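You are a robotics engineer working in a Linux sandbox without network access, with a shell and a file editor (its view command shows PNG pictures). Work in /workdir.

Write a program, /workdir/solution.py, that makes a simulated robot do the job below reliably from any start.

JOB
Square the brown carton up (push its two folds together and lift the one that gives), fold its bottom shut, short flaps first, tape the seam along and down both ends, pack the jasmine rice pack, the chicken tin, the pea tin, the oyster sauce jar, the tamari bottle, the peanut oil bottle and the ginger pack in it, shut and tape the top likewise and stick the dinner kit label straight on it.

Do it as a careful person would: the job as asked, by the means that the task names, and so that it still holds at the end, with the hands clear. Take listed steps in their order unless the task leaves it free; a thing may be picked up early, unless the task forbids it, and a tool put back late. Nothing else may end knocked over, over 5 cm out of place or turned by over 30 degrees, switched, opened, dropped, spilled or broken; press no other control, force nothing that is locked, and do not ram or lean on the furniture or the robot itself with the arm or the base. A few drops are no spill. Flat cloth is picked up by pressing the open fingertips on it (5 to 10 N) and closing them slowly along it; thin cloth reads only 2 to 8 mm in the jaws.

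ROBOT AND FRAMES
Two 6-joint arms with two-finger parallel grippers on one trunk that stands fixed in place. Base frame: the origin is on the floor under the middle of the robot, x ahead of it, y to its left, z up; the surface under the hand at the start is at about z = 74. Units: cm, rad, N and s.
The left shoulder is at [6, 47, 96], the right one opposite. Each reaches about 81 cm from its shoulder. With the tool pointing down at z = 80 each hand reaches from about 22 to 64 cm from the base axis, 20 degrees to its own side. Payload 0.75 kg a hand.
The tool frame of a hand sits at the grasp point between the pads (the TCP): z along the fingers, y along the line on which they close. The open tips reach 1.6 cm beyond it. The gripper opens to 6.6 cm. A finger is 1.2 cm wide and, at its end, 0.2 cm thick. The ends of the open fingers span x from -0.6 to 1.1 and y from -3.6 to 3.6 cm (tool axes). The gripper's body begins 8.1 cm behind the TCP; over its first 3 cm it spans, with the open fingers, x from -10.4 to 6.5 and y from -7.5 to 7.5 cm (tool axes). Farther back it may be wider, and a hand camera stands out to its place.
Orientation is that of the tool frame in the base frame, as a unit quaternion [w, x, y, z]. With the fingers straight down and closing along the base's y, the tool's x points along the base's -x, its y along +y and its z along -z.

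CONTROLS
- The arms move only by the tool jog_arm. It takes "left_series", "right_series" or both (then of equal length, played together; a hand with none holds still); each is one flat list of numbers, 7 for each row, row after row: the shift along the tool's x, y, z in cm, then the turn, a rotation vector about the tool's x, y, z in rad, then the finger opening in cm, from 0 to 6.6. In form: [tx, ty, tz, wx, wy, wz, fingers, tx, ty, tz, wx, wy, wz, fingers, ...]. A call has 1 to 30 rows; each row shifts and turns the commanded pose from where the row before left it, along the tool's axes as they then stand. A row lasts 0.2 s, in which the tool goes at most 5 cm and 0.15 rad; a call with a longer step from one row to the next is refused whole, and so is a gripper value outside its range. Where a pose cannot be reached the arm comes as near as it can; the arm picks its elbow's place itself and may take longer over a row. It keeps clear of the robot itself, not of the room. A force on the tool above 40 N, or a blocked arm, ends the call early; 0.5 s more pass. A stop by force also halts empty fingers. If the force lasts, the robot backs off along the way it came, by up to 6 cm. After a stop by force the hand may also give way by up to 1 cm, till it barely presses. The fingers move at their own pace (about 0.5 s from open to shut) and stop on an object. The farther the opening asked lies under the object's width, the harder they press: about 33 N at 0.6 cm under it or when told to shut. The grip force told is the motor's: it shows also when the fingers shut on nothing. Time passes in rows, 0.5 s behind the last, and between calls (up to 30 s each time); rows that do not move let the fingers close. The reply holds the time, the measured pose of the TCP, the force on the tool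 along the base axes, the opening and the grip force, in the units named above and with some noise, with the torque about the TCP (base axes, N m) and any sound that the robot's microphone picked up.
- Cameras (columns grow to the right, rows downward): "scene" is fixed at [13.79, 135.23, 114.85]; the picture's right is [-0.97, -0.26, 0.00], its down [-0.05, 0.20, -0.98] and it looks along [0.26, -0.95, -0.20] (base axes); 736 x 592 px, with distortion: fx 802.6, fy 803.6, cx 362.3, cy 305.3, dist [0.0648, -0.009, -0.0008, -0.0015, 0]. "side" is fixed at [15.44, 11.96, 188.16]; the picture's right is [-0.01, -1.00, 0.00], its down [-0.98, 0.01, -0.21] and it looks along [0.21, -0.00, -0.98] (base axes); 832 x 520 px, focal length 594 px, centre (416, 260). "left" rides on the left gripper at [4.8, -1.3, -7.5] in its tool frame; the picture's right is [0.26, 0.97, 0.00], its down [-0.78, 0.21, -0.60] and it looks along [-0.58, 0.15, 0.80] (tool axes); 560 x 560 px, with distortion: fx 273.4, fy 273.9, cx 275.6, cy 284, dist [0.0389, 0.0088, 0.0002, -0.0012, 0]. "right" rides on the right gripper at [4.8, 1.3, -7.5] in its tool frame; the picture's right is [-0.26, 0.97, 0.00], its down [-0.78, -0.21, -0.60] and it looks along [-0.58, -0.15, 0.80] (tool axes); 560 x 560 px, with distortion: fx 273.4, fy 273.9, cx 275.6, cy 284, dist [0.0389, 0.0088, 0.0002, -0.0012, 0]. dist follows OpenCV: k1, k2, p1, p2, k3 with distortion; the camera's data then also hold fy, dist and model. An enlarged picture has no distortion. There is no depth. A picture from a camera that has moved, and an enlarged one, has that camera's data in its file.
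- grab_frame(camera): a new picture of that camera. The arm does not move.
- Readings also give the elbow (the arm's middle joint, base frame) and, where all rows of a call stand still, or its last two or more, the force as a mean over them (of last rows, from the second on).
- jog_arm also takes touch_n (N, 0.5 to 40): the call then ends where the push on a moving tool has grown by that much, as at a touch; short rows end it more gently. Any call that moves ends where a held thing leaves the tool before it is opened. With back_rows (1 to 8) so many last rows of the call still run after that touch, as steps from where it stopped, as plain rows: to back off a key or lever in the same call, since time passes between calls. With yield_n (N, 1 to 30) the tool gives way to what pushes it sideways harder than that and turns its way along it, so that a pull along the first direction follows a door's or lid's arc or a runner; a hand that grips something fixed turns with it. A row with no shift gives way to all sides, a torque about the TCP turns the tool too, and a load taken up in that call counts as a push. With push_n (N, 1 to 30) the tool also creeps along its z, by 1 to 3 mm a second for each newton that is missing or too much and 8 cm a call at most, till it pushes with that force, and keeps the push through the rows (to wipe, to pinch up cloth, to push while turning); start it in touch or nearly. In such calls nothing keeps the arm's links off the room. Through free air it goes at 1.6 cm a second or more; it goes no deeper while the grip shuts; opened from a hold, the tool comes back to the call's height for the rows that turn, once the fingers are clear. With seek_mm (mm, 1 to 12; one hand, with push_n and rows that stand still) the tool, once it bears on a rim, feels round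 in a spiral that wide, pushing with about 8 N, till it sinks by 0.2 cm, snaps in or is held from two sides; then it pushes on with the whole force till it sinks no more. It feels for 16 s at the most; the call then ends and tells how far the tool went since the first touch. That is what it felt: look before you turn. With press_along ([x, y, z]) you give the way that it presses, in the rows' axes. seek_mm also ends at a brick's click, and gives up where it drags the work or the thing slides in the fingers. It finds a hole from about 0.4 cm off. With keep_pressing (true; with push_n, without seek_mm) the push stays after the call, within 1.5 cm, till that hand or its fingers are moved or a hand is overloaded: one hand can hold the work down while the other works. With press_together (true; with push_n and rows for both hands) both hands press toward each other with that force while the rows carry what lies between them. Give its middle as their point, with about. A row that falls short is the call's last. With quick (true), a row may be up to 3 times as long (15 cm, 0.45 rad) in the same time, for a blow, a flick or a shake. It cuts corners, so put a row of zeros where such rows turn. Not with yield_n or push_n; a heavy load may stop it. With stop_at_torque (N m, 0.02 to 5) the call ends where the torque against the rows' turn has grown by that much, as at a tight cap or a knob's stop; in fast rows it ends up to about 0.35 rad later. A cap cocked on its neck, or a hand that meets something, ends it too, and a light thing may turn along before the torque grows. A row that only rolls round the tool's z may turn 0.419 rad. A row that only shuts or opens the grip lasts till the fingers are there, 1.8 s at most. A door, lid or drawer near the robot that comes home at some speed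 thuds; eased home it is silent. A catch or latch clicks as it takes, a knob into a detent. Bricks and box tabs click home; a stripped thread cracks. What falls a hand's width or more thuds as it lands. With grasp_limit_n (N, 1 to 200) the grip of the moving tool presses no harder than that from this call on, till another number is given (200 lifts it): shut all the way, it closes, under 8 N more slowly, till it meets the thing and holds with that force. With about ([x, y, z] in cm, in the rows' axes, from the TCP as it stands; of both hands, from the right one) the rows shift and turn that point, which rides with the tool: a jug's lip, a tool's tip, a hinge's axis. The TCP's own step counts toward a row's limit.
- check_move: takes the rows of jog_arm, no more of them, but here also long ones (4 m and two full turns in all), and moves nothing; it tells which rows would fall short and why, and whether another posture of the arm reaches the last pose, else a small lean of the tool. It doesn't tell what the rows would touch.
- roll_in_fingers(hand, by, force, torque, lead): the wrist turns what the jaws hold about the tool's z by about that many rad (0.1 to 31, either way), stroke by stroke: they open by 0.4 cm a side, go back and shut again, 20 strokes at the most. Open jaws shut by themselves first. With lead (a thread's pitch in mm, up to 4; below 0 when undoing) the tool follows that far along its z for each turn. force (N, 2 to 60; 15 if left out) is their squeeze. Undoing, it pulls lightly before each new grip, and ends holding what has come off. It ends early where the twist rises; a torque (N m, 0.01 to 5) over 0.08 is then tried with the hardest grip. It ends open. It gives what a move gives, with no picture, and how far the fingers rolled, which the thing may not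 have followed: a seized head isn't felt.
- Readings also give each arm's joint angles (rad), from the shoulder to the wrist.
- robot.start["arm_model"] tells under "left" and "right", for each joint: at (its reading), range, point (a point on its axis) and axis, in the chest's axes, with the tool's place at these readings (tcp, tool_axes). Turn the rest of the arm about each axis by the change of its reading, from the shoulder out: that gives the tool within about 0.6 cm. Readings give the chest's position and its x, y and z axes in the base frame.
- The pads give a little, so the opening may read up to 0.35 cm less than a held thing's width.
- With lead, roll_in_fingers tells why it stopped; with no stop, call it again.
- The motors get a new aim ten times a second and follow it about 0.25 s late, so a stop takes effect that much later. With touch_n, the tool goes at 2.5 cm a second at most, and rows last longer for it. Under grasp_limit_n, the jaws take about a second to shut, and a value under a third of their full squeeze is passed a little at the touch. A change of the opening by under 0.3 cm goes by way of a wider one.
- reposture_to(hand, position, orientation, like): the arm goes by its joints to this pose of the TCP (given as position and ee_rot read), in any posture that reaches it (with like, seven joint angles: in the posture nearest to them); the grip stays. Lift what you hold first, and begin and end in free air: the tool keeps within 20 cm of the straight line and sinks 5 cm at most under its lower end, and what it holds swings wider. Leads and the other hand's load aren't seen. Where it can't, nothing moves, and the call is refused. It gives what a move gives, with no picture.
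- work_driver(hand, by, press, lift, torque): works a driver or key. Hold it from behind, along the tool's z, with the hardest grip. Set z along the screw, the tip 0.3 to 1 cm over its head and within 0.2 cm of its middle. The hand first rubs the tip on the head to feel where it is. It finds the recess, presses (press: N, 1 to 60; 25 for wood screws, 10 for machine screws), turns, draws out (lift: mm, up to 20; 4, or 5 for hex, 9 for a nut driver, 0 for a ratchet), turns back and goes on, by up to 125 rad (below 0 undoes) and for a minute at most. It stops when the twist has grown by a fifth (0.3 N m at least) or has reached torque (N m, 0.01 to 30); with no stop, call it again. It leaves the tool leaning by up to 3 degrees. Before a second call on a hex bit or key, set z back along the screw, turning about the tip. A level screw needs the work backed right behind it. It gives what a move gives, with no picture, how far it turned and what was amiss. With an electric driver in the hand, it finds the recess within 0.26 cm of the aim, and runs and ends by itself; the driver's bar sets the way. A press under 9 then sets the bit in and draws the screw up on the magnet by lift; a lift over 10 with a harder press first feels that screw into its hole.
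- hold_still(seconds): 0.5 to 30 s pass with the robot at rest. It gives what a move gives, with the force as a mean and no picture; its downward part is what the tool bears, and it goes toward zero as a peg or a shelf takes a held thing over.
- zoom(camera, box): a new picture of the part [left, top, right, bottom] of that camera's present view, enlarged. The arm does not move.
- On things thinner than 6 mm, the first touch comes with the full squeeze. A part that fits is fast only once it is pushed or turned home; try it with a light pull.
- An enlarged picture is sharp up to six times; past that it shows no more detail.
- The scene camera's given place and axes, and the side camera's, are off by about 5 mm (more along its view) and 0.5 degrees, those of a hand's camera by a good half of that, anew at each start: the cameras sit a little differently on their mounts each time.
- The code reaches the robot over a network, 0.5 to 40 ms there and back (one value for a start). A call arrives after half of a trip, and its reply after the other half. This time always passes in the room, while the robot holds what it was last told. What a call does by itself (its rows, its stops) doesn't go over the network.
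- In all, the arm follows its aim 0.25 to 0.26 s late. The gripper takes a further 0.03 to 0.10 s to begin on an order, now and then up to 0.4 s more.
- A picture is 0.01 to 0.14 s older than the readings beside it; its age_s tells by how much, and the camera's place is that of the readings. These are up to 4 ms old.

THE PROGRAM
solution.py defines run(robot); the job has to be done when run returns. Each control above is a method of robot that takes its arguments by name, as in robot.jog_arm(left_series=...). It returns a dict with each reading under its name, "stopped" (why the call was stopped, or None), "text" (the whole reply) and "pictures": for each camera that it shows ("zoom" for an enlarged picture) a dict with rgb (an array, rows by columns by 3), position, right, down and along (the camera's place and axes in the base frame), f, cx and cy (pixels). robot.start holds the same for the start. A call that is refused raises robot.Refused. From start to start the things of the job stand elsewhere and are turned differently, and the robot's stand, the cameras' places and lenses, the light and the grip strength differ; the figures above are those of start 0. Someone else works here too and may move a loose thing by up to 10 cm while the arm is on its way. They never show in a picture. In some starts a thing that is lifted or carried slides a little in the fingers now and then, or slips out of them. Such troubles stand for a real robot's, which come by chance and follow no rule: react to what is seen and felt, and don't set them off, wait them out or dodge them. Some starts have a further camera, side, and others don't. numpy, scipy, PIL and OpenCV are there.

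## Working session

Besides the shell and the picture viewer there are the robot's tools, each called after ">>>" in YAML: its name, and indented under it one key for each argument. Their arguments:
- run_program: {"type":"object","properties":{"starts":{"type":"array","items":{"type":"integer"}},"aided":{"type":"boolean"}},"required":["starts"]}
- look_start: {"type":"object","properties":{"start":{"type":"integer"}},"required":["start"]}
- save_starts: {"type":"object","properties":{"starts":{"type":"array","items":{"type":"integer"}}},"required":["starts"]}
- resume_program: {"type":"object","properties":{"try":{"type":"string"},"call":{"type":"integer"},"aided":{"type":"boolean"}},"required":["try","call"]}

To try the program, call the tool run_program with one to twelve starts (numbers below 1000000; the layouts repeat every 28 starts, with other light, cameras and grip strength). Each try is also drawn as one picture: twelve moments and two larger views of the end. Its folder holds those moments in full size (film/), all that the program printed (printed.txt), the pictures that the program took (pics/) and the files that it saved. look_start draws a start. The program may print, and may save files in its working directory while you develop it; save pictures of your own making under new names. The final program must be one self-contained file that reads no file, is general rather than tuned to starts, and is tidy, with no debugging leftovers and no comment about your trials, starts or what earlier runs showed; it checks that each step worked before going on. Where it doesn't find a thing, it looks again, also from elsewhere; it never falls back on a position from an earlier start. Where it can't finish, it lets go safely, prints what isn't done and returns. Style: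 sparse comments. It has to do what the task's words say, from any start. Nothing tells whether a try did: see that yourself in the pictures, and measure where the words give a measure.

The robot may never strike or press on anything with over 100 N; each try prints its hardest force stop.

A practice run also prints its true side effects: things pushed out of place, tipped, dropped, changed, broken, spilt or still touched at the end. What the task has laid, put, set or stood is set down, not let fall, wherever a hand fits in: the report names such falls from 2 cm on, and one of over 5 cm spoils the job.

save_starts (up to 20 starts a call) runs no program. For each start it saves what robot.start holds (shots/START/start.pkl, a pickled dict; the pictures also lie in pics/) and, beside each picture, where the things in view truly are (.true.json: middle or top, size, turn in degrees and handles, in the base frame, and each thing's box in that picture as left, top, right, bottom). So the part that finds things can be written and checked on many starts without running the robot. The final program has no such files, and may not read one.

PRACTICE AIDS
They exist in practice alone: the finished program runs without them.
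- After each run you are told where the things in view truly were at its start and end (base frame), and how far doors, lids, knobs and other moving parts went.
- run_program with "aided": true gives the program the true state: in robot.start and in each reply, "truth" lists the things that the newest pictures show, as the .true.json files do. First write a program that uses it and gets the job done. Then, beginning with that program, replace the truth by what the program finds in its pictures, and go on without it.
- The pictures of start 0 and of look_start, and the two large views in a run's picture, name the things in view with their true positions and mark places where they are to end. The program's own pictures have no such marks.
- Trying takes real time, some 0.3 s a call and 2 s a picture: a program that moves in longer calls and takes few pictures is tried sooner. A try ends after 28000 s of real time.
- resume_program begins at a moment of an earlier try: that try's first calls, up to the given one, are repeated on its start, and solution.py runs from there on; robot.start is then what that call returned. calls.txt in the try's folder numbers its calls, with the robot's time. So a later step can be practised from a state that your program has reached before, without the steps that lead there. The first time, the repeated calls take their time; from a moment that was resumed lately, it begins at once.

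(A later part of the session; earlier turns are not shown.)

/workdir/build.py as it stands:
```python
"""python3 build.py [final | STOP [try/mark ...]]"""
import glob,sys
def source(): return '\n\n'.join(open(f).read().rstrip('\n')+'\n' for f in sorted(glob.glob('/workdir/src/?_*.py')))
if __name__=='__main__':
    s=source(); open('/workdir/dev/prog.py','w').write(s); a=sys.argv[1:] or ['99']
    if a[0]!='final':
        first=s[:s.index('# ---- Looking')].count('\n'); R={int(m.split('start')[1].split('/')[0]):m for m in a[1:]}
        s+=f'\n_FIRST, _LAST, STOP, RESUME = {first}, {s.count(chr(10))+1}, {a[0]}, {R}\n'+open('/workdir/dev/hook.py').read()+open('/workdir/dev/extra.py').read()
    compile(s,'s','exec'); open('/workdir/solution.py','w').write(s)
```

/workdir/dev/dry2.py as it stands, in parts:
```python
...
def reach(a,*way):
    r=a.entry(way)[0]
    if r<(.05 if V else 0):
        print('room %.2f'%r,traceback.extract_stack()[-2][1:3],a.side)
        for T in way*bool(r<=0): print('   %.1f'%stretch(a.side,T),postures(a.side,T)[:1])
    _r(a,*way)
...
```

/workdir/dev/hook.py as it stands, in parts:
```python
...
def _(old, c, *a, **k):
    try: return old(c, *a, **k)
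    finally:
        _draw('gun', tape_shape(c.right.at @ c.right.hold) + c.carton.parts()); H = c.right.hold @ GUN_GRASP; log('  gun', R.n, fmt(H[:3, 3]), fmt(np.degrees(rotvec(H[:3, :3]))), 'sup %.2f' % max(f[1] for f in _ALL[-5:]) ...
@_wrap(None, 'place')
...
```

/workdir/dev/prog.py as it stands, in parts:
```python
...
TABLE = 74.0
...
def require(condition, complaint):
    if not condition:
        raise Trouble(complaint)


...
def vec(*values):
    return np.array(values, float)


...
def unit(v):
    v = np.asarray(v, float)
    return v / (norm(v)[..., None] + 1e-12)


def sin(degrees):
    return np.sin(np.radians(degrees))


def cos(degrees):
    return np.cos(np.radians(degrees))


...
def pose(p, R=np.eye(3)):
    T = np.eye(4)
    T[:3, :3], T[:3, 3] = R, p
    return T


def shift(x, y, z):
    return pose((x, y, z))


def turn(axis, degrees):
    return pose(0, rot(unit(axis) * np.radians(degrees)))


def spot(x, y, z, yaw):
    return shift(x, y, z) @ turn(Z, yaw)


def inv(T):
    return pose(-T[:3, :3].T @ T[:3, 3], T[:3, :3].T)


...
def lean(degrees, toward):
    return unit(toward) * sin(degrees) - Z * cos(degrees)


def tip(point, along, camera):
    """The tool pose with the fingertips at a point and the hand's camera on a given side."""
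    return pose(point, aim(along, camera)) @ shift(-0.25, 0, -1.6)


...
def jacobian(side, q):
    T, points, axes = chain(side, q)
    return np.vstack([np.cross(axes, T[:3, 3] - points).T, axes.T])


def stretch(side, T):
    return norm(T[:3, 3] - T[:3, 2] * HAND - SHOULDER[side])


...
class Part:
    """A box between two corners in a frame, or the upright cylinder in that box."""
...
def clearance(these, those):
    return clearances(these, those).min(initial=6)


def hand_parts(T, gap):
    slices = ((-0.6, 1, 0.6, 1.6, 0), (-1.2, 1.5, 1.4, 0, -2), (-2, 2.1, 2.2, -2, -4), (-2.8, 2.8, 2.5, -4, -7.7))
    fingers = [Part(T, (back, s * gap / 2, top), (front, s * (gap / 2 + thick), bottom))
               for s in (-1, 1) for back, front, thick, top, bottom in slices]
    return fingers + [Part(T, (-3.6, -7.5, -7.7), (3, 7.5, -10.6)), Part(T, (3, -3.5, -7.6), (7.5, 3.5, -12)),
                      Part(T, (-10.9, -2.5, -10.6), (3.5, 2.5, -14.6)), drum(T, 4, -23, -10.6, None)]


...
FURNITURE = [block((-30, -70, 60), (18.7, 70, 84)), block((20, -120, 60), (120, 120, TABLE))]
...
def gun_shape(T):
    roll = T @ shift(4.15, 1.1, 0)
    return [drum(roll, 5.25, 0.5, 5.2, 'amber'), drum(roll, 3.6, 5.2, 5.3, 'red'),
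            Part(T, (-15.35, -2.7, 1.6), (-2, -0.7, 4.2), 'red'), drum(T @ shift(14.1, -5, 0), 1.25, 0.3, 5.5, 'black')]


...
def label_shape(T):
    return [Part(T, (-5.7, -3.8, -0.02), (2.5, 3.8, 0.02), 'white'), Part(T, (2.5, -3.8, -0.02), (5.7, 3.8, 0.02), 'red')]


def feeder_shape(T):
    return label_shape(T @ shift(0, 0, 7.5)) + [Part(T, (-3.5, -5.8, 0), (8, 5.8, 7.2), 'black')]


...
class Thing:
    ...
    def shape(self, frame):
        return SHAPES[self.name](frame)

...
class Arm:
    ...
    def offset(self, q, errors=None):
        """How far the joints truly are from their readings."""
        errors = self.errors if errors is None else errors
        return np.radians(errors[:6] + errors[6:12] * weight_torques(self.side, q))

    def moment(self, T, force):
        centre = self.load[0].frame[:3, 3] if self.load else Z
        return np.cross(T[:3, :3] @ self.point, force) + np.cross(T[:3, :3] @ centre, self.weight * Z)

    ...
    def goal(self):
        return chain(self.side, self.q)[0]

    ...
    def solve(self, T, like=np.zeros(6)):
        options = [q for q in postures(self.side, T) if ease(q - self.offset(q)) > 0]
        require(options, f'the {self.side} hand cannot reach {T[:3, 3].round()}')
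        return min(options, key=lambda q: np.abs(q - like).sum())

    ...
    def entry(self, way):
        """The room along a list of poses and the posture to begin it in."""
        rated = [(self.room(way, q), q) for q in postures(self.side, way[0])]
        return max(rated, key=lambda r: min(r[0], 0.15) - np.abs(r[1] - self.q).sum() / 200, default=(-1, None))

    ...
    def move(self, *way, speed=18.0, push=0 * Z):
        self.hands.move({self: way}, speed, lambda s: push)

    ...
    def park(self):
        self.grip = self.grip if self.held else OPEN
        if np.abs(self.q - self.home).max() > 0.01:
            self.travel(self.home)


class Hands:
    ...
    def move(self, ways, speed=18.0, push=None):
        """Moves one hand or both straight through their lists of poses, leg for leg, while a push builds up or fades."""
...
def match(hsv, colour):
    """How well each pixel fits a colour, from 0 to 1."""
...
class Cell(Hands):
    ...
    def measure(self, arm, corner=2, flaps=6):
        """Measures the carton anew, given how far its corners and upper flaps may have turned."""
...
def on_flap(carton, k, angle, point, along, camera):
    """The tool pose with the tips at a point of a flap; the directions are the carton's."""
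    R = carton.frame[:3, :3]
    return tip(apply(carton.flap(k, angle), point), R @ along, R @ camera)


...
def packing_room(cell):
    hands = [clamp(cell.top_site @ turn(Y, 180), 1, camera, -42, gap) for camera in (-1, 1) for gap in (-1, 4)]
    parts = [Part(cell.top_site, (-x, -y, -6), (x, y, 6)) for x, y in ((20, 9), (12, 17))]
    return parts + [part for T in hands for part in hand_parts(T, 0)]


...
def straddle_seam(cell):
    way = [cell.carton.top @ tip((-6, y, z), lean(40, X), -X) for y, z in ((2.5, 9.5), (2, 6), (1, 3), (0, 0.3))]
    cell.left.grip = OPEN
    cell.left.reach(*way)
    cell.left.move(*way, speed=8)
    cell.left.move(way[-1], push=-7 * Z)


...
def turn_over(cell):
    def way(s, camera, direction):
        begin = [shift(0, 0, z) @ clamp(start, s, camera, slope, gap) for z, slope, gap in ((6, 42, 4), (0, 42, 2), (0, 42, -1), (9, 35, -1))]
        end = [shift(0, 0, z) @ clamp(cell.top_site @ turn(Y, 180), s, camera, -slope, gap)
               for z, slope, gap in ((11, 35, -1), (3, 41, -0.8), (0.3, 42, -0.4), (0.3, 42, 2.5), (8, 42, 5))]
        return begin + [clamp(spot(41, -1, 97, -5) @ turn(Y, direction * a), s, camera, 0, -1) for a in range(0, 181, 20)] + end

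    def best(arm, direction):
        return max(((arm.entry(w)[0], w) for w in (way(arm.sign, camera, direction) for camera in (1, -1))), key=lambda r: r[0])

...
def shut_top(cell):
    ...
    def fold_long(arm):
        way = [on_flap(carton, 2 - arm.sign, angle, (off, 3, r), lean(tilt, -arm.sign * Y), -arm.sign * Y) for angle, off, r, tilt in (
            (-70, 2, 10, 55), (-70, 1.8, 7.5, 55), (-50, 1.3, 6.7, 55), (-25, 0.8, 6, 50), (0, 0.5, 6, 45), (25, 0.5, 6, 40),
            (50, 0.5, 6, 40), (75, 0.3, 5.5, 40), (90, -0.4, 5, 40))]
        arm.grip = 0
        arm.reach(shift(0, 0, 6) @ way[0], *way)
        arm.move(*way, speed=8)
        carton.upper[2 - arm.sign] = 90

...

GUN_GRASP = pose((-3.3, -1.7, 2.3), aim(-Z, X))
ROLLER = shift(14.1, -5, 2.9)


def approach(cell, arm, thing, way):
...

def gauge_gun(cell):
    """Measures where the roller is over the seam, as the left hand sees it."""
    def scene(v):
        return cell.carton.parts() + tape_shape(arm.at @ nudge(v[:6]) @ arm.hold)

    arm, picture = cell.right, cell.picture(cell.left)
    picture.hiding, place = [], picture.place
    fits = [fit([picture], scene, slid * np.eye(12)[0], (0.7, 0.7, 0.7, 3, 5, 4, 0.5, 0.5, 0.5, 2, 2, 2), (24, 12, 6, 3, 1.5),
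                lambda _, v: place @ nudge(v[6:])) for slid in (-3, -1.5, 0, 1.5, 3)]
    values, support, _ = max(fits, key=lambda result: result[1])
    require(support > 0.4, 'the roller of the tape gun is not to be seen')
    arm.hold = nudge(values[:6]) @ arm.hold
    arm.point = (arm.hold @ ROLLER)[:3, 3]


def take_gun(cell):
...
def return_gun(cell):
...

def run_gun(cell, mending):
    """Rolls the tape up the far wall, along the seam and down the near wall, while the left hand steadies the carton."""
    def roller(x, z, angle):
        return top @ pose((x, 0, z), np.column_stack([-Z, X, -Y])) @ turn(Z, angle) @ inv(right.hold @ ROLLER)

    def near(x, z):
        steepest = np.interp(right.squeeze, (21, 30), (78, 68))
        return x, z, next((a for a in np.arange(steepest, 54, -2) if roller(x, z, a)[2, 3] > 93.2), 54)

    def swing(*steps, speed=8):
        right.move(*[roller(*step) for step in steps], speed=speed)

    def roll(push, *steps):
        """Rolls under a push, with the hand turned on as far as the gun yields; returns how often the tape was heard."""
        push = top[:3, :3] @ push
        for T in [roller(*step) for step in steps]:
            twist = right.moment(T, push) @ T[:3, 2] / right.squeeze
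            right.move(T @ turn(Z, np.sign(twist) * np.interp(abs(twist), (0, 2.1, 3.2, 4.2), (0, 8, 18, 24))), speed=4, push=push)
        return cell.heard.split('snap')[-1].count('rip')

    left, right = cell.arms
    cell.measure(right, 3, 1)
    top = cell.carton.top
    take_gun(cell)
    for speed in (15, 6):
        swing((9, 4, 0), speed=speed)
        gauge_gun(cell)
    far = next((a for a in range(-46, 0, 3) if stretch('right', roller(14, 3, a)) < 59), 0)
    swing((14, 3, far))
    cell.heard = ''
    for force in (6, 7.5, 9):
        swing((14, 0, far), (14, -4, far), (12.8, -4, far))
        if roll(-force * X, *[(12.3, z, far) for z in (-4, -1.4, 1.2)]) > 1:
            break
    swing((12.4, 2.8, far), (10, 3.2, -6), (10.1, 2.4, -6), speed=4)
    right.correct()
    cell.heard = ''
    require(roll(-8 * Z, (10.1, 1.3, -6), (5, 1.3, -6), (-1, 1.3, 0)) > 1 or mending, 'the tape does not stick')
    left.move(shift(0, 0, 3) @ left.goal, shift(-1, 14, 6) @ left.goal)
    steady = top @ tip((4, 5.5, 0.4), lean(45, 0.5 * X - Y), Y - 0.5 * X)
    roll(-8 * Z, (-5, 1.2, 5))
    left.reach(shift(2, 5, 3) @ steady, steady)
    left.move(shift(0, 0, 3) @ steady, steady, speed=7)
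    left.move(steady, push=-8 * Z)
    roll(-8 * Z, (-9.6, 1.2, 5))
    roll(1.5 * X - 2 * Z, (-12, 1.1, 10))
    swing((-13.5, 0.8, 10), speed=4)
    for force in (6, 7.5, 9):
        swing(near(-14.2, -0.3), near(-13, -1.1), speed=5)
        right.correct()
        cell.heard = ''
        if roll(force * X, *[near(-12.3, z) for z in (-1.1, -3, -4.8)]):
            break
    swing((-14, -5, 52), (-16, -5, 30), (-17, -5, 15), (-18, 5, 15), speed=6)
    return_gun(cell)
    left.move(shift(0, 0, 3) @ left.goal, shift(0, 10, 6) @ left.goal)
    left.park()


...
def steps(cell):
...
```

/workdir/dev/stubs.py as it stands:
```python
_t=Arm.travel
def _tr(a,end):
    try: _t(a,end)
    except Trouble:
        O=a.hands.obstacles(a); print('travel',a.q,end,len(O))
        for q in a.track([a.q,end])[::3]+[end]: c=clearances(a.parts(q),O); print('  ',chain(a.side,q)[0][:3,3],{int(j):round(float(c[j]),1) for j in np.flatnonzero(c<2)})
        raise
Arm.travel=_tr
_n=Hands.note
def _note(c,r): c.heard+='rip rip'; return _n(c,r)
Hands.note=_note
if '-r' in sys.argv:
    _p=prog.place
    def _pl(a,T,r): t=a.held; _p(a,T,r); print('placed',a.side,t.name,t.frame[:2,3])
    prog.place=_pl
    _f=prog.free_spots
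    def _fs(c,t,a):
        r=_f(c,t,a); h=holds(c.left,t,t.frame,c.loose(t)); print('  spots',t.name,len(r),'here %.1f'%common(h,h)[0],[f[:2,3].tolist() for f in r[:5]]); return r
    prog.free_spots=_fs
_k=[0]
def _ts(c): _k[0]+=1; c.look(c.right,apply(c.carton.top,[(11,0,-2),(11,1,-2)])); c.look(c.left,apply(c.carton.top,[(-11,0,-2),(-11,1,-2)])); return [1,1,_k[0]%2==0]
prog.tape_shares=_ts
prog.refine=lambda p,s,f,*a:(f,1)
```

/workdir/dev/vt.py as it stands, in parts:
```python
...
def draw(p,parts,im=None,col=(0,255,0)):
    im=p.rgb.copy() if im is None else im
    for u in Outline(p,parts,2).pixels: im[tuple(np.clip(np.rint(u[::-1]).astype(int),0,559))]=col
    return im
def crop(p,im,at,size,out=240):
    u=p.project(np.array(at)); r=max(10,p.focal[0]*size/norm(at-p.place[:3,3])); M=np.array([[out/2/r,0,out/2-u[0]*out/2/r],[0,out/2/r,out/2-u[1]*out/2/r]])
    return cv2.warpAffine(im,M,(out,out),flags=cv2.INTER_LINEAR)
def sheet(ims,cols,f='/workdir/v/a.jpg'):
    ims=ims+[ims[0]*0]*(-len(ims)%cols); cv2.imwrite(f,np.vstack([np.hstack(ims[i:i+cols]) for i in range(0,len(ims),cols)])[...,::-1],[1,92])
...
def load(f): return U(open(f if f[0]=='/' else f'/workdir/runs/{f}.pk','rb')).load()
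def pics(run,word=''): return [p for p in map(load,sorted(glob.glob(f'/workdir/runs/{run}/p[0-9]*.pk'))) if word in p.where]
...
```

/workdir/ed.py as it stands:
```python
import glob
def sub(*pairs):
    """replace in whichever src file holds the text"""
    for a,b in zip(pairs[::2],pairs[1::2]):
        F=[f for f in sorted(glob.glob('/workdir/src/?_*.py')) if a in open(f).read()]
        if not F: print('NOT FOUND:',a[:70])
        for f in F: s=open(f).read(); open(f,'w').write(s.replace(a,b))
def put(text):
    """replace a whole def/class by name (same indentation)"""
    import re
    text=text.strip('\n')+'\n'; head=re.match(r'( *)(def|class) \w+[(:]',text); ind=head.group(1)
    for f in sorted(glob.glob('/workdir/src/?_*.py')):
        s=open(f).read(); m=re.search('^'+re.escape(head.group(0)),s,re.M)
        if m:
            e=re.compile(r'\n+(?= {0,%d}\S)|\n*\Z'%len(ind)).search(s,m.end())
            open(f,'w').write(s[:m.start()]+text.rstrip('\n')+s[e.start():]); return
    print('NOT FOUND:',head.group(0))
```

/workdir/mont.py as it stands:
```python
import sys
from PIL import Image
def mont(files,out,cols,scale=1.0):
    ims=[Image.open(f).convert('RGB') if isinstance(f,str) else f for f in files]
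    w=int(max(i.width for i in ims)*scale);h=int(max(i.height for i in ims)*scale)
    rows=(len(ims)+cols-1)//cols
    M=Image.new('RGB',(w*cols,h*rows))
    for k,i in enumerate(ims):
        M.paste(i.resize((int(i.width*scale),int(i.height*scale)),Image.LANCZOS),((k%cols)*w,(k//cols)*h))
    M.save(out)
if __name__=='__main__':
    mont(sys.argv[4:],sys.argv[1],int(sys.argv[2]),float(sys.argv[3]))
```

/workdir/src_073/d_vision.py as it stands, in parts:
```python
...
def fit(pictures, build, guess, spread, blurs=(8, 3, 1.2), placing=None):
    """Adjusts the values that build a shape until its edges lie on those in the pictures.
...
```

```bash
cd /workdir; python3 - <<'E'
from ed import *
sub("""        way = [on_flap(carton, 2 - arm.sign, angle, (off, 3, r), lean(tilt, -arm.sign * Y), -arm.sign * Y) for angle, off, r, tilt in (""",
"""        toward = arm.sign * (0.25 * X - Y)
        way = [on_flap(carton, 2 - arm.sign, angle, (off, 3, r), lean(tilt, toward), toward) for angle, off, r, tilt in (""")
put('''
def clamp(frame, s, grip, slope, gap):
    """Open tips against a long wall, toward the upper flaps' side by a slope."""
    camera, twist = grip
    point = shift(0, s * (8.35 + gap + 0.55 * abs(sin(slope))), -3)
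    return frame @ point @ turn(Y, twist) @ tip(0, vec(0, -s * cos(slope), -sin(slope)), camera * Z)
''')
sub("clamp(cell.top_site @ turn(Y, 180), 1, camera, -42, gap)","clamp(cell.top_site @ turn(Y, 180), 1, (camera, 0), -42, gap)",
"def way(s, camera, direction):","def way(s, grip, direction):","s, camera, slope, gap) for","s, grip, slope, gap) for","s, camera, -slope, gap)","s, grip, -slope, gap)","s, camera, 0, -1)","s, grip, 0, -1)",
"""        return max(((arm.entry(w)[0], w) for w in (way(arm.sign, camera, direction) for camera in (1, -1))), key=lambda r: r[0])""",
"""        ways = [way(arm.sign, (camera, twist), direction) for twist in (0, -8, 8) for camera in (1, -1)]
        return max(((min(0.15, arm.entry(w)[0]), w) for w in ways), key=lambda r: r[0])""")
E
cd dev; python3 dry2.py -v 12 26 & python3 dry2.py -v 20 15; wait
```

```text
12: 4 72 16 28 20[stand it up plat -2.1 [1366, 506]] 20 79 216 0 45 31 23 29[pack the chicken tin thing -0.8 [1802, 1220]] 24[pack the pea tin thing -0.5 [1802, 1220]] 19 19 21[pack the peanut oil bottle thing -0.3 [1802, 1220]] 20 46 230[tape the top plat -1.9 [1717, 1690]] 55 | 1020s 528 calls 65 pics cpu 25
20: 4 66 18 25 21[stand it up plat -2.2 [1366, 506]] 21 79 203 0 45 31 25 25[pack the chicken tin thing -0.9 [1802, 1220]] 35[pack the pea tin thing -0.1 [1802, 1220]] 20 20 21[pack the peanut oil bottle thing -0.2 [1802, 1220]] 22 51 220[tape the top plat -2.2 [1717, 1688]] 75[stick the label on hh 0.2 [1774, 506]] | 1029s 517 calls 63 pics cpu 27
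26: 4 64 19 25 21[stand it up plat -2.1 [1366, 506]] 21 79 207 0 45 31 22 23[pack the chicken tin thing -1.0 [1802, 1220]] 24[pack the pea tin thing -0.1 [1802, 1220]] 20 21 22[pack the peanut oil bottle thing -0.2 [1802, 1220]] 22 51 219[tape the top plat -2.1 [1717, 1688]] 73[stick the label on hh 0.2 [1774, 506]] | 1015s 513 calls 63 pics cpu 25
15: 4 84 22 25 21[stand it up plat -2.2 [1366, 506]] 21 79 207 0 45 31 28 30[pack the chicken tin thing -0.9 [1802, 1220]] 23 21 21 23[pack the peanut oil bottle thing -0.1 [1802, 1220]] 22 51 220[tape the top plat -2.1 [1717, 1688]] 73[stick the label on hh 0.1 [1774, 506]] | 1052s 540 calls 67 pics cpu 27
```

```bash
cd /workdir; cat > dev/t13.py <<'E'
import re,glob,numpy as np,sys
for d in sorted(glob.glob(f'/workdir/runs/{sys.argv[1]}_*')):
    out='';g0=None
    for l in open(d+'/moves.txt'):
        m=re.match(r"  gun .* R\((.*?)\)T\((.*?)\)",l)
        if m: e0=np.array(eval(m[2]))-eval(m[1]); g0=g; out+=f'\n{d[-2:]} g0={g0}: ' if not out.endswith(': ') else ''
        m=re.match(r"(\d+) .* g([\d.]+) R\((.*?)\)T\((.*?)\)t(\d+)( P\d+)?",l)
        if m:
            g=float(m[2])
            if g0 and int(m[5])>84 and abs(eval(m[3])[1])<5:
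                e=np.array(eval(m[4]))-eval(m[3])-e0; out+=f"{100*(g-g0):.0f}{'P' if m[6] else ':'}{np.degrees(np.hypot(e[0],e[2])/17.7):.0f} "
    out and print(out.strip())
E
python3 dev/t13.py 073; grep -h "grip_force" runs/073_start17/calls.txt | head -2; sed -n '1686,1691p' dev/prog.py
```

```text
12 g0=2.15: 0:0 
12 g0=2.15: 0:1 0:0 56:20 73P24 73P25 73P25 12:7 76P28 67:28 66P27 61:26 56:25 53P27 6:13 47P28 47:28 35:26 32P25 32P25 -7:18 -7P18 -7P19 16P33
17 g0=2.16: 0:1 
17 g0=2.16: 0:1 0:2 47P18 58P21 60P21 0:3 43P14 43P16 43P16 44P16 37P14 19P7 10:4 6:5 52P19 56P20 56P21 13:5
18 g0=2.17: 0:1 
18 g0=2.17: 0:2 0:1 30P13 35P15 35P15 25:10 25:10 25:9
19 g0=2.15: 0:0 
19 g0=2.15: 0:1 0:0 22P9 27P12 27P12 1:2 8P4 11P6 11P6
22 g0=2.17: 0:1 
22 g0=2.17: 0:3 0:2 34P13 41P14 40P15 2:1 6P6 7P6 7P6 8P5 2P0 2P1 2:1 2:1 39P14 41P16 42P15 2:5 0:1 
22 g0=2.17: 0:0 
22 g0=2.17: 0:8 5:5 39P7 42P9 42P7 14:2 58P12 60P13 60P13 16:4 70P14 63:13 66P21 66P21 -1:14 -1P15 7P19 28P40
23 g0=2.19: 0:1 
23 g0=2.19: 0:2 0:2 15P6 17P8 19P7 -1:1 7P4 6P5 6P5 6P4 -2P1 -2P1 -2:1 -2:0 21P12 15P12 11P11 1:7 0:1 
23 g0=2.19: 0:0 
23 g0=2.19: 0:1 0:1 37P16 44P17 0P2 -1:2 14P7 18P8 19P8 19P8 19P9 16P8 9:5 7:5 31P12 31P13 32P14 6:4 -2:2
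26 g0=2.19: 0:0 
26 g0=2.19: 0:1 0:1 29P13 37P16 36P16 0:2 0P3 16P8 67P25
        right.correct()
        cell.heard = ''
        if roll(force * X, *[near(-12.3, z) for z in (-1.1, -3, -4.8)]):
            break
    swing((-14, -5, 52), (-16, -5, 30), (-17, -5, 15), (-18, 5, 15), speed=6)
    return_gun(cell)
```

```bash
cd /workdir; python3 - <<'E'
import pickle,os,numpy as np
ks=[k for k in (20,22,4,15,14,13,26,27,7,16,18,23) if os.path.exists(f'shots/{k}/pics/000_side.png')][:5]
px=[[(199,94),(310,82)],[(172,248),(301,239)],[(278,112),(361,181)],[(194,105),(302,65)],[(228,81),(349,129)]]
for k,P in zip(ks,px):
    p=pickle.load(open(f'shots/{k}/start.pkl','rb'))['pictures']['side']; d=pickle.load(open(f'data/lay{k}.pkl','rb')); o=[]
    for u,v in P:
        r=np.array(p['along'])+np.array(p['right'])*(u/.6-p['cx'])/p['f']+np.array(p['down'])*(v/.6-p['cy'])/p['f']; o.append((p['position']+r*(74-p['position'][2])/r[2]).round()[:2])
    print(k,d['front'],d['edge'],d['label feeder'][:2,3].round(),o)
E
```

```text
20 20.5 53.5 [ 61. -31.] [array([69., 30.]), array([ 65., -13.])]
22 20.5 44.0 [ 64. -37.] [array([ 66., -25.]), array([61., 19.])]
4 25.5 59.5 [ 66. -25.] [array([73., 33.]), array([74., -8.])]
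15 26.0 53.0 [ 68. -21.] [array([73., 30.]), array([ 72., -13.])]
14 31.5 59.5 [ 75. -28.] [array([78., 35.]), array([79., -7.])]
```

```bash
cd /workdir; python3 - <<'E'
from ed import *
sub("GUN_GRASP = pose((-3.3, -1.7, 2.3)","GUN_GRASP = pose((-3.3, -1.7, 2.7)")
put('''
    def correct(self, share=0.9):
        """Takes the present lag out of the moves that follow, except along a push."""
        lag = self.q - self.reading - self.offset(self.reading)
        if self.push.any():
            J, along = jacobian(self.side, self.q), unit(self.push)
            depth = np.r_[along, np.cross(self.goal[:3, :3] @ self.point, along)] @ J @ lag
            lag = lag - np.linalg.solve(J, np.r_[depth * along, 0, 0, 0])
        self.trim = np.clip(self.trim + share * lag, -0.04, 0.04)
''')
put('''
def run_gun(cell, mending):
    """Rolls the tape up the far wall, along the seam and down the near wall, while the left hand steadies the carton."""
    def roller(x, z, angle, aside=0):
        return top @ pose((x, aside - 0.4, z), np.column_stack([-Z, X, -Y])) @ turn(Z, angle) @ inv(right.hold @ ROLLER)

    def free(angle):
        T = roller(14, -3.5, angle)
        leaflet = Part(shift(cell.front + 44, cell.edge, TABLE) @ turn(Y, 28), (0, -72, 0), (20, 0, 40))
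        parts = hand_parts(T, right.gap) + gun_shape(T @ right.hold)
        return stretch('right', T) < 57 and clearance(parts, cell.feeder.parts() + FURNITURE + [leaflet]) > 1

    def near(x, z, aside=0):
        return x, z, next((a for a in range(72, 54, -2) if roller(x, z, a)[2, 3] > 93.5), 54), aside

    def swing(*steps, speed=8):
        right.move(*[roller(*step) for step in steps], speed=speed)
        right.correct()

    def roll(push, *steps):
        """Rolls under a push, with the hand turned on as far as the gun pries it open; returns how often the tape was heard."""
        push, shares = top[:3, :3] @ push, [] if right.push.any() else [0.4, 0.75]
        for share, step in [(share, steps[0]) for share in shares] + [(1, step) for step in steps]:
            T, pried = roller(*step), np.interp(right.gap - right.width, (0.02, 0.06, 0.2, 0.6), (0, 4, 8.5, 20))
            right.move(T @ turn(Z, pried * np.sign(right.moment(T, push) @ T[:3, 2])), speed=4, push=share * push)
            right.correct(0.6)
        return cell.heard.split('snap')[-1].count('rip')

    left, right = cell.arms
    cell.measure(right, 3, 1)
    top = cell.carton.top
    take_gun(cell)
    swing((9, 4, 0), speed=15)
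    gauge_gun(cell, (-3, -1.5, 0, 1.5, 3))
    far = next(filter(free, range(-62, -32, 3)), -32)
    for force, aside in PRESSES:
        swing((9, 4, 0))
        gauge_gun(cell)
        swing((14.5, 3.5, far), (14.5, -2.8, far, aside))
        cell.heard = ''
        stuck = roll(-force * X, *[(12.4, z, far, aside) for z in (-3.2, -2.3, -1.4, -0.4)]) > 1
        swing((14.5, 0, far), (14.5, 3.5, far), speed=5)
        if stuck:
            break
    swing((9.5, 4, 0))
    gauge_gun(cell)
    swing((10, 2.4, 4))
    cell.heard = ''
    require(roll(-7.5 * Z, *[(x, 1.3, 4) for x in (10, 7, 3, -1)]) > 1 or mending, 'the tape does not stick')
    left.move(shift(0, 0, 3) @ left.goal, shift(-1, 14, 6) @ left.goal)
    steady = top @ tip((4, 5.5, 0.4), lean(45, 0.5 * X - Y), Y - 0.5 * X)
    roll(-7.5 * Z, (-5, 1.3, 6))
    left.reach(shift(2, 5, 3) @ steady, steady)
    left.move(shift(0, 0, 3) @ steady, steady, speed=7)
    left.move(steady, push=-10 * Z)
    roll(-7.5 * Z, (-8, 1.3, 6), (-10, 1.3, 6))
    swing((-10.5, 3, 6), (-14.5, 2.5, 25), speed=5)
    for force, aside in PRESSES:
        swing(near(-14.5, -1.2, aside))
        cell.heard = ''
        if roll(force * X, *[near(-12.4, z, aside) for z in (-1.2, -2.3, -3.4, -4.5)]):
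            break
    swing((-14, -4.5, 50), (-16, -4.5, 30), (-17, -4.5, 15), (-18, 5, 15), speed=6)
    return_gun(cell)
    left.move(shift(0, 0, 3) @ left.goal, shift(0, 10, 6) @ left.goal)
    left.park()
''')
sub("def gauge_gun(cell):\n    \"\"\"Measures where the roller is over the seam, as the left hand sees it.\"\"\"","def gauge_gun(cell, slips=(0,)):\n    \"\"\"Measures where the roller is over the seam, as the left hand sees it.\"\"\"",
"for slid in (-3, -1.5, 0, 1.5, 3)]","for slid in slips]",
"    arm.point = (arm.hold @ ROLLER)[:3, 3]","    arm.point, arm.width = (arm.hold @ ROLLER)[:3, 3], arm.gap",
"ROLLER = shift(14.1, -5, 2.9)\n","ROLLER = shift(14.1, -5, 2.9)\nPRESSES = ((5.5, 0), (7, -0.7), (8, 0.7))\n",
"    cell.left.move(way[-1], push=-7 * Z)","    cell.left.move(way[-1], push=-9 * Z)")
E
sed -i "s/max(f\[1\] for f in _ALL\[-5:\])/_FITS[0][1]/" dev/hook.py
cd dev; python3 dry2.py -v 22 & python3 dry2.py -v 15; wait; cd ..; grep -A32 'tape 627' runs/073_start23/moves.txt | cut -c1-200 | sed -E 's/ +S=.*//'; tail -30 runs/073_start23/printed.txt
```

```text
22: 4 77 21 28 20[stand it up plat -2.1 [1371, 506]] 21 80 222 0 44 31 24 23[pack the chicken tin thing -1.0 [1816, 1225]] 23 20 18 20[pack the peanut oil bottle thing -0.3 [1816, 1225]] 19 51 236[tape the top plat -1.0 [1731, 1702]] 75[stick the label on hh 0.3 [1788, 506]] | 1057s 571 calls 69 pics cpu 26
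15: 4 84 22 25 21[stand it up plat -2.2 [1371, 506]] 21 80 216 0 45 31 28 30[pack the chicken tin thing -0.9 [1816, 1225]] 23 21 21 23[pack the peanut oil bottle thing -0.1 [1816, 1225]] 22 51 227[tape the top plat -1.0 [1731, 1702]] 73[stick the label on hh 0.1 [1788, 506]] | 1068s 582 calls 71 pics cpu 27
  tape 627 [1.0, 1.0, 1.0]
# m20 call 628 t 1132 real 3556 tape the top
629 1134.7 label:1763 | l (33.6,41.9,107.7) e(-0.2,-0.1,0.0) F[6, -2, 1] g6.56
630 1141.2 label:1764 peel_label:1742 approach:1574 | r (64.8,-39.4,91.6) e(-0.2,-0.3,0.1) F[1, 1, 1] g6.59  C(40.5,7.7,79.7) y-20 t90
  sight 632 q0.81 moved 0.3 labe(0.2,-0.0)-1
633 1143.1 label:1764 peel_label:1742 approach:1576 | r (64.6,-39.4,91.4) e(-0.2,-0.4,-0.1) F[2, 1, 2] g6.59  C(40.5,7.7,79.7) y-20 t90
634 1144.2 label:1764 peel_label:1744 | r (66.5,-39.8,82.6) e(-0.0,-0.2,0.3) F[-9, -2, 2] g3.57  C(40.5,7.7,79.7) y-20 t90
635 1146.0 label:1764 peel_label:1746 | r (70.8,-41.1,82.1) e(-0.0,-0.2,0.2) F[-11, -2, 2] g3.57  C(40.5,7.7,79.7) y-20 t90
636 1147.1 label:1764 peel_label:1747 | r (70.6,-41.2,83.1) e(-0.0,-0.4,-0.5) F[11, 2, -5] g3.57  C(40.5,7.7,79.7) y-20 t90
637 1148.4 label:1764 peel_label:1748 | r (70.3,-41.1,83.1) e(-0.3,-0.3,-0.5) F[4, 2, -4] g0.02  C(40.5,7.7,79.7) y-20 t90
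638 1153.2 label:1764 peel_label:1749 | r (61.9,-38.1,101.4) e(0.0,-0.0,-0.1) F[0, -1, -5] g0.02  C(40.5,7.7,79.7) y-20 t90
642 1157.5 label:1765 | r (30.6,-1.5,101.5) e(-0.4,0.1,0.1) F[-2, -13, -1] g0.02
643 1158.4 label:1766 | r (33.7,-2.6,94.9) e(-0.1,0.0,-0.0) F[1, 2, 4] g0.02
644 1161.0 label:1768 | r (32.1,-2.1,88.0) e(-0.0,-0.1,0.0) F[1, 2, 2] g0.02
645 1164.2 label:1770 | l (39.9,-0.4,93.8) e(-0.0,-0.3,0.1) F[-7, 8, 0] g0.02
646 1165.7 label:1771 press:1758 | l (39.9,-4.2,87.3) e(-0.0,-0.1,0.1) F[1, -1, 4] g0.02
647 1166.6 label:1771 press:1759 | l (39.8,-4.1,86.9) e(-0.1,-0.0,0.1) F[7, -5, 16] g0.02 P6-1.2
648 1167.6 label:1772 | r (31.9,-2.1,87.0) e(-0.1,-0.1,-0.1) F[0, 2, 3] g0.02
649 1168.5 label:1774 | r (32.1,-2.2,86.7) e(-0.2,-0.1,-0.7) F[0, 1, -1] g1.21
650 1172.3 label:1775 | r (25.2,0.4,90.9) e(-0.2,-0.1,-0.5) F[0, -1, -5] g1.21
651 1176.7 label:1776 | r (33.7,-41.8,107.5) e(-0.1,0.2,-0.1) F[1, 1, 3] g6.6
652 1177.6 label:1777 | l (39.7,-4.2,88.0) e(-0.2,-0.0,-0.7) F[-1, 0, -5] g0.02
653 1178.8 label:1779 press:1758 | l (36.9,-3.2,87.0) e(-0.3,-0.1,-0.2) F[2, -2, 4] g0.02
654 1179.7 label:1779 press:1759 | l (36.8,-3.1,86.9) e(-0.3,-0.1,0.1) F[0, 2, 18] g0.02 P6+1.3
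655 1180.7 label:1780 | l (36.9,-3.2,88.3) e(-0.3,-0.1,-0.5) F[0, 1, -4] g0.02
656 1181.8 label:1779 press:1758 | l (34.4,-2.2,87.1) e(-0.4,-0.0,-0.2) F[0, -1, 3] g0.02
657 1182.8 label:1779 press:1759 | l (34.4,-2.2,86.8) e(-0.4,0.0,0.1) F[-2, 6, 18] g0.02 P6-0.2
658 1183.7 label:1780 | l (34.6,-2.4,88.2) e(-0.2,-0.2,-0.6) F[1, 0, -5] g0.02
659 1184.9 label:1779 press:1758 | l (32.2,-1.4,87.2) e(-0.3,-0.1,-0.0) F[1, -1, 2] g0.02
660 1185.8 label:1779 press:1759 | l (32.1,-1.3,86.9) e(-0.3,0.0,0.1) F[1, 3, 19] g0.02 P6+0.5
661 1186.8 label:1780 | l (32.1,-1.4,88.6) e(-0.3,-0.0,-0.2) F[0, 0, -5] g0.02
662 1188.9 label:1779 press:1758 | l (41.6,-4.8,87.0) e(-0.2,0.0,-0.2) F[-2, 2, 3] g0.02
663 1189.8 label:1779 press:1759 | l (41.7,-4.8,86.8) e(-0.1,0.1,0.1) F[5, -4, 18] g0.02 P6-0.4
the label does not lie straight on the carton
```

```bash
cd /workdir; sed -n 1702p dev/prog.py; grep -n -i -A28 "def .*label" runs/055_start26/solution.py | cut -c1-220 | head -60; ls runs/055_start26 runs/054_start26 | head -60 | tr '\n' ' '; ls runs/073_start23 | tail -12; grep -i label runs/055_start26/printed.txt | head -20 | cut -c1-250; python3 - <<'E'
import sys; sys.path.insert(0,'dev')
import layouts
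print(layouts.load(23)['dinner kit label'],layouts.load(26)['dinner kit label'])
E
```

```text
        if roll(force * X, *[near(-12.4, z, aside) for z in (-1.2, -2.3, -3.4, -4.5)]):
runs/054_start26: at.pkl calls.txt film film.png held.pkl log.txt pics printed.txt rec.pk solution.py v_364_sheet.jpg v_369_far.jpg v_375_open.jpg v_378_shut.jpg v_380_up.jpg v_382_up2.jpg v_384_off.jpg v_385_hand.jpg v_387_level.jpg v_388_hand.jpg  runs/055_start26: calls.txt done.pkl film film.png laid.pkl log.txt over.pkl pics printed.txt rec.pk solution.py v_379_in.jpg v_381_lift.jpg v_383_shut.jpg v_385_off.jpg v_388_over.jpg v_391_down.jpg v_394_press.jpg v_397_open.jpg v_399_out.jpg v_402_free.jpg v_409_end.jpg v_410_t.jpg v_0529_carton.jpg
v_0532_ging.jpg
v_0535_ging.jpg
v_0547_carton.jpg
v_0568_carton.jpg
v_0572_tape.jpg
v_0581_gun.jpg
v_0584_gun.jpg
v_0618_carton.jpg
v_0632_labe.jpg
v_0641_peeled.jpg
v_0669_fail.jpg
{'name': 'dinner kit label', 'centre': [74.9, -42.5, 81.5], 'size': [7.6, 11.4, 0.0], 'yaw': -107.0, 'tilt': 0, 'foot_top_z': [81.4, 81.6], 'box': [618, 116, 686, 187]} {'name': 'dinner kit label', 'centre': [66.7, -31.0, 81.5], 'size': [7.6, 11.4, 0.0], 'yaw': -90.0, 'tilt': 0, 'foot_top_z': [81.4, 81.6], 'box': [614, 324, 678, 391]}
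```

```bash
cd /workdir; tail -32 runs/055_start26/solution.py | cut -c1-240; python3 mont.py v/a.jpg 3 0.7 runs/054_start26/v_364_sheet.jpg runs/054_start26/v_375_open.jpg runs/055_start26/v_379_in.jpg runs/055_start26/v_381_lift.jpg runs/055_start26/v_383_shut.jpg runs/055_start26/v_385_off.jpg runs/055_start26/v_388_over.jpg runs/055_start26/v_391_down.jpg runs/073_start23/v_0632_labe.jpg
```

```text
import sys; sys.path.insert(0,'/workdir/dev')
from devutil import *
def run(robot):
    h=begin(robot,'054_start26/at'); K=pose([38.9,-.7,85.5],turn(Z,-22.6))
    h.swing(pose([25,40,103],aim(-Z,-X)))
    L=pose([61,-31,81.5]); G=lambda u,z:L@tip([u,0,z],lean(50,X),Y)
    def lab(n,p=1,at=None):
        t=truth(h).get('dinner kit label') if h.robot.n else 0; log(h.robot.n,n,t and (t['centre'],apply(inv(K),t['centre']),t['yaw'],t['tilt'],t['foot_top_z']),h.right.gap,h.right.lag,h.left.lag)
        if p: pic(h,n,'scene',h.right.at[:3,3]+[4,0,0] if at is None else at,9)
    h.move(right=G(2.3,-.7),speed=4); lab('in'); h.move(right=G(2.1,1),speed=3); lab('lift'); h.grip(right=0); lab('shut'); h.move(right=[G(0,5),G(-6,14)],speed=5); lab('off')
    P=lambda x,z,t=55:K@tip([x,-4,z],lean(t,X),Y)
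    h.move(right=P(-5,14)); h.move(right=P(-2,8.5)); lab('over'); mark(h,'over')
    h.move(right=[P(-1.7,6.5),P(-3.2,4),P(-3.8,1.5)],speed=4); lab('down')
    Q=lambda x,y,z:K@tip([x,y-4,z],lean(40,.5*X-Y),-X); h.left.grip=0
    h.move(Q(2,6,12)); h.move([Q(3,0,3),Q(3,0,-.8)],speed=6); lab('press')
    h.move(right=P(-3.9,.6),speed=3); h.right.grip=1.2; h.move(right=P(-3.6,1),speed=2); lab('open'); h.move(right=[P(-8,1),P(-11,5)],speed=3); lab('out',at=apply(K,[0,-4,0])); h.move(right=pose([0,-15,8])@h.right.goal)
    h.move(Q(3,0,4)); lab('free',at=apply(K,[0,-4,0])); mark(h,'laid')
    for x in(0,-2.5,-5,5):
        h.move([Q(x,0,2),Q(x,0,-.8),Q(x,0,2)],speed=6); lab(str(x),0)
    h.move(Q(0,15,12)); lab('end',at=apply(K,[0,-4,0])); pic(h,'t','side',[39,0,85],20); mark(h,'done')
```

View /workdir/v/a.jpg

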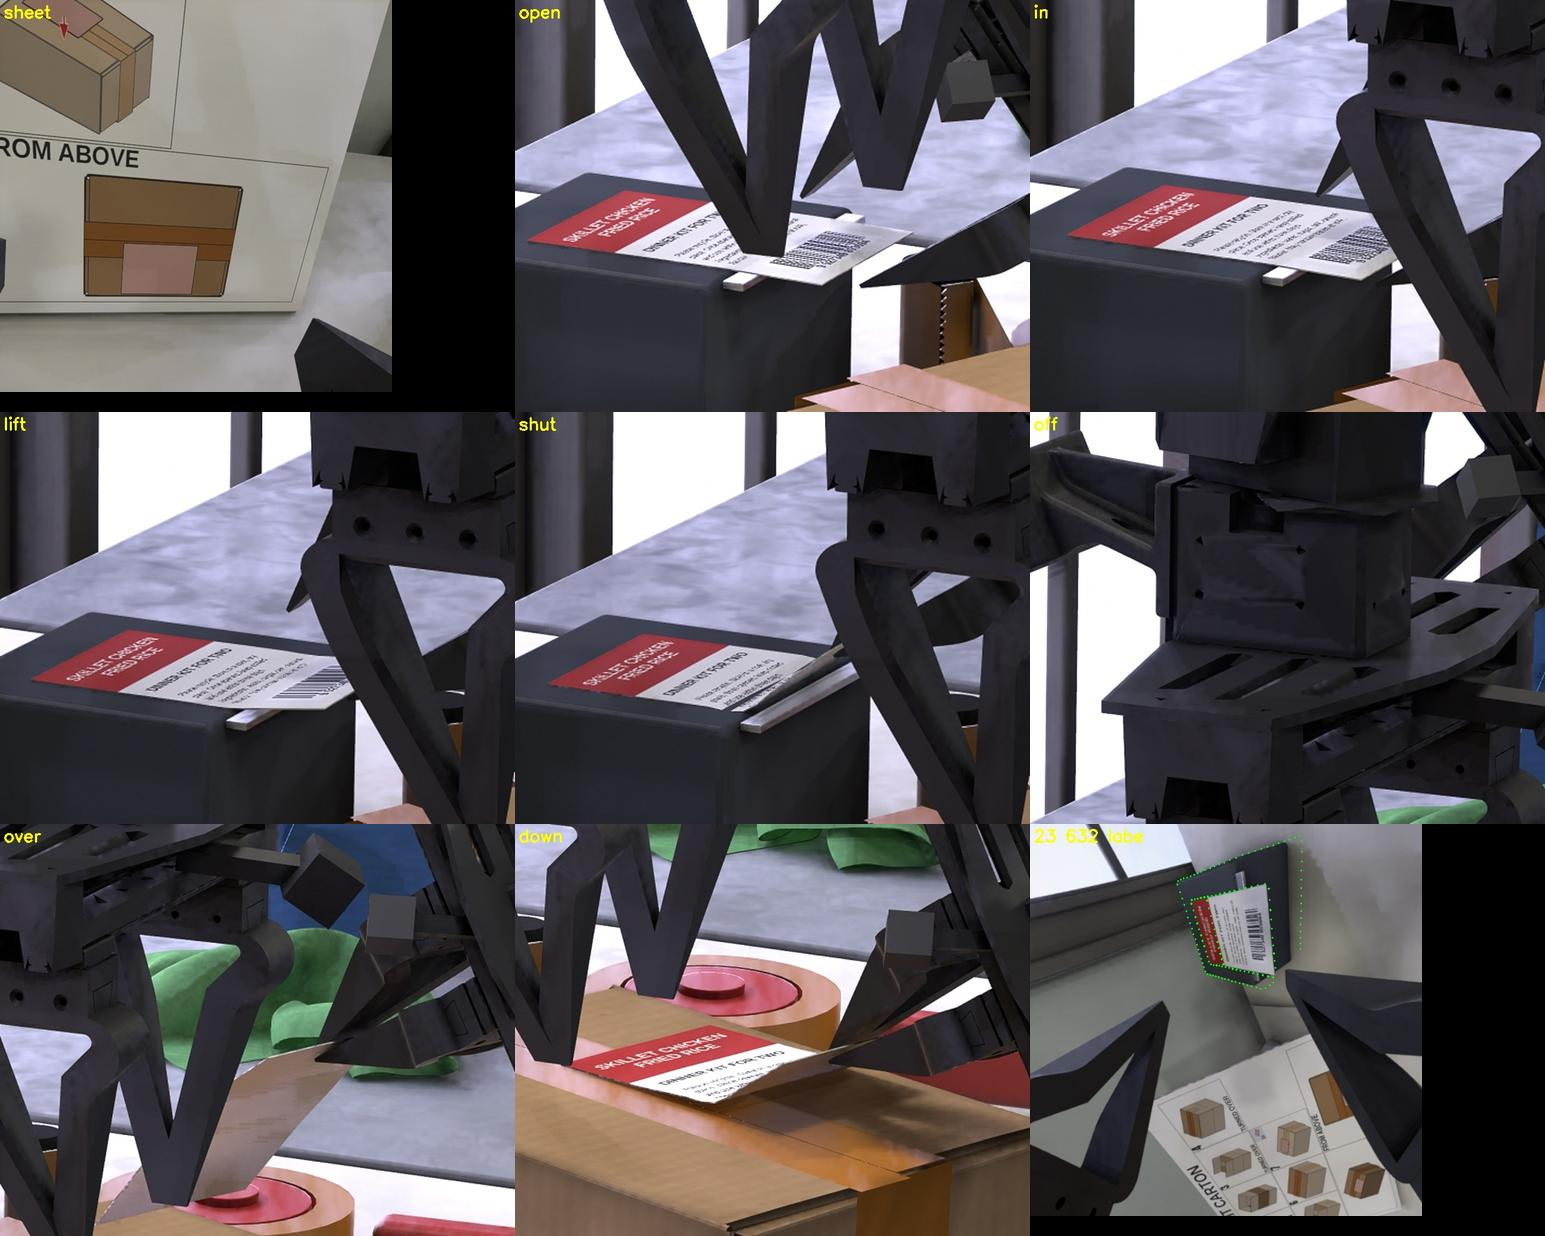

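```bash
cd /workdir; sed -n '/^def fit/,$p' src/d_vision.py; cat > dev/t14.py <<'E'
from vt import *
P=pics('073_start23','peel_label')+[load('073_start23/p0640')]; p=P[0]; c=p.arm.hands; F=c.feeder.frame
for shape in(feeder_shape,label_shape):
    print(fit([p],lambda v:shape(F@spot(*v)),[0]*4,(1,1,1,5),(12,5,2,1.2)))
v=fit([p],lambda v:label_shape(F@spot(*v)),[0]*4,(1,1,1,5),(12,5,2,1.2))[0]; G=F@spot(*v)
w=fit([p],lambda v:label_shape(G@shift(0,0,7.5))+[Part(G,(v[0],-v[1],0),(v[2],v[1],v[3]),'black')],[-3,5.8,8,7.2],(1,1,1,.1),(12,5,2,1.2)); print(w)
v=fit([p],lambda v:label_shape(F@spot(*v)@shift(0,0,7.5)),[0]*4,(1,1,1,5),(12,5,2,1.2)); print(v); G=F@spot(*v[0])
w=fit([p],lambda v:label_shape(G@shift(0,0,7.5))+[Part(G,(v[0],-v[1],0),(v[2],v[1],v[3]),'black')],[-3,5.8,8,7.2],(1,1,1,.1),(12,5,2,1.2)); print(w)
sheet([crop(p,draw(p,feeder_shape(G)),G[:3,3]+6*Z,10,560),P[-1].rgb],2)
E
cd dev; python3 t14.py
```

```text
def fit(pictures, build, guess, spread, blurs=(8, 3, 1.2), placing=None):
    """Adjusts the values that build a shape until its edges lie on those in the pictures.

    Returns the values, the share of edge points that found an edge, and how many there were.
    """
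    guess, spread = vec(*guess), vec(*spread)
    scaled = np.zeros(len(guess))
    for blur, finer in zip(blurs, blurs[1:] + blurs[-1:]):
        values = guess + scaled * spread
        if placing:
            for picture in pictures:
                picture.place = placing(picture, values)
        outlines = [Outline(picture, build(values), round(2.5 * blur)) for picture in pictures]
        peaks, steps = np.vstack([o.peaks for o in outlines]), outlines[0].steps
        slopes = []
        for other in values + 0.01 * np.diag(spread):
            parts = build(other)
            slopes.append(np.concatenate([o.moved(parts, placing and placing(o.picture, other)) for o in outlines]))
        J, change = 100 * np.array(slopes).T, np.zeros(len(guess))
        for width in np.geomspace(blur, finer, 10):
            pull = peaks * np.exp(-0.5 * ((steps - (J @ change)[:, None]) / width) ** 2)
            total = pull.sum(1)
            weighted = J.T * total / (total + 0.3) / (2 * width) ** 2
            change = np.linalg.solve(weighted @ J + np.eye(len(guess)), weighted @ (pull @ steps / (total + 1e-9)) - scaled)
        scaled += change
    return guess + scaled * spread, np.minimum(2 * total, 1).sum() / (len(total) + 5), len(total)


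def likeness(pictures, parts, frames, count=150):
    """For each frame, how far the parts' colours fill their outline there and not its surroundings."""
    rng = np.random.default_rng(0)
    share = np.array([np.sort(part.half + 0.5)[1:].prod() for part in parts])
    chosen = [parts[k] for k in rng.choice(len(parts), count, p=share / share.sum())]
    cloud = np.array([apply(part.frame, rng.uniform(-1, 1, 3) * (1.2 * part.half + 0.8)) for part in chosen])
    frames = np.array(frames)
    points = (cloud @ frames[:, :3, :3].swapaxes(1, 2) + frames[:, None, :3, 3]).reshape(-1, 3)
    colours = np.array([part.colour for part in parts] + [''])
    sums = np.zeros((4, len(points)))
    for picture in pictures:
        pixels = picture.project(points)
        seen = np.flatnonzero(picture.pick(picture.clear, pixels))
        if len(seen):
            eyes = np.einsum('fi,fij->fj', picture.place[:3, 3] - frames[:, :3, 3], frames[:, :3, :3])[seen // count]
            expected = colours[cast(parts, eyes, unit(cloud[seen % count] - eyes))[0]]
            hsv = picture.hsv(picture.pick(picture.rgb, pixels[seen]))
            fits = {colour: match(hsv, colour) for colour in set(colours) - {'', 'metal', 'white'}}
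            sums[:, seen] += [sum(fits[c] * (expected == c) for c in fits), sum(expected == c for c in fits),
                              np.max(list(fits.values()), 0) * (expected == ''), expected == '']
    good, inside, stray, outside = sums.reshape(4, -1, count).sum(2)
    return good / (inside + count / 10) - (stray + count / 30) / (outside + count / 10) * 0.7


def table_grid(step):
    return np.array([(x, y, TABLE) for x in np.arange(18, 84, step) for y in np.arange(-66, 66, step)])


def colour_map(pictures, points, colours, width=1):
    """The share of pixels in any of the colours around each point, as a mean over the pictures."""
    total, count = 0, 0.2
    for picture in pictures:
        pixels = picture.project(points)
        seen = picture.pick(picture.clear, pixels)
        size = max(1, round(width * picture.focal[0] / 80))
        image = cv2.blur(np.max([picture.shows(colour) for colour in colours], 0), (size, size))
        total, count = total + seen * picture.pick(image, pixels / 2), count + seen
    return total / count


def best_views(pictures, point, count=5):
    """The nearest pictures that show a point and what lies around it."""
    around = point + 3 * np.vstack([np.eye(3), -np.eye(3)])
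    rated = [(p.sees(around).mean() ** 2 / norm(p.place[:3, 3] - point), p) for p in pictures]
    return [p for _, p in sorted(rated, key=lambda r: -r[0])[:count]]


def refine(pictures, shape, frame, blurs=(6, 2.5, 1.2)):
    """Fits a shape that lies on the table near a frame; returns its frame and how well it fits."""
    def moved(v):
        return spot(*frame[:3, 3] + (v[0], v[1], 0), v[2]) @ pose(0, frame[:3, :3])

    values, support, _ = fit(pictures, lambda v: shape(moved(v)), (0, 0, 0), (1.5, 1.5, 15), blurs)
    return moved(values), support


def search(pictures, shape, yaws, allowed=lambda points: True):
    """Looks for a shape all over the table; returns its best frame and how well it fits."""
    parts = shape(np.eye(4))
    main = max(parts, key=lambda part: part.half.prod())
    size = main.half[:2].min()
    grid = table_grid(max(1, size / 4))
    colours = {part.colour for part in parts} - {'metal', 'white', 'sauce'}
    hint = np.prod([colour_map(pictures, grid + Z * main.frame[2, 3], [c], 2.5 * size) + 0.05 for c in colours], 0) * allowed(grid)
    cells = grid[np.argsort(-hint)[:min(300, 1200 // len(yaws))]]
    frames = [spot(*cell, yaw) @ pose(-main.frame[:3, 3] * (1, 1, 0)) for cell in cells for yaw in yaws]
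    scores = likeness(pictures, parts, frames, 80)
    results = []
    while len(results) < 3:
        frame = frames[scores.argmax()]
        views = best_views(pictures, apply(frame, main.frame[:3, 3]))
        fitted, support = refine(views, shape, frame)
        results.append((fitted, support * likeness(views, parts, [fitted], 400)[0]))
        scores[[d < 3 and a < 0.4 for d, a in (apart(frame, other) for other in frames)]] = -9
    return max(results, key=lambda r: r[1])
(array([ 0.27,  0.02, -0.44, -0.04]), np.float64(0.7538692056205517), 233)
(array([-0.37,  0.65, -0.24,  0.75]), np.float64(0.13884026768195604), 156)
(array([-1.77,  6.53,  8.78,  7.22]), np.float64(0.3802398332433593), 225)
(array([ 0.37,  0.06, -0.54, -0.21]), np.float64(0.9542834815546587), 156)
(array([-2.25,  5.95,  8.58,  7.21]), np.float64(0.9040441503675447), 233)
```

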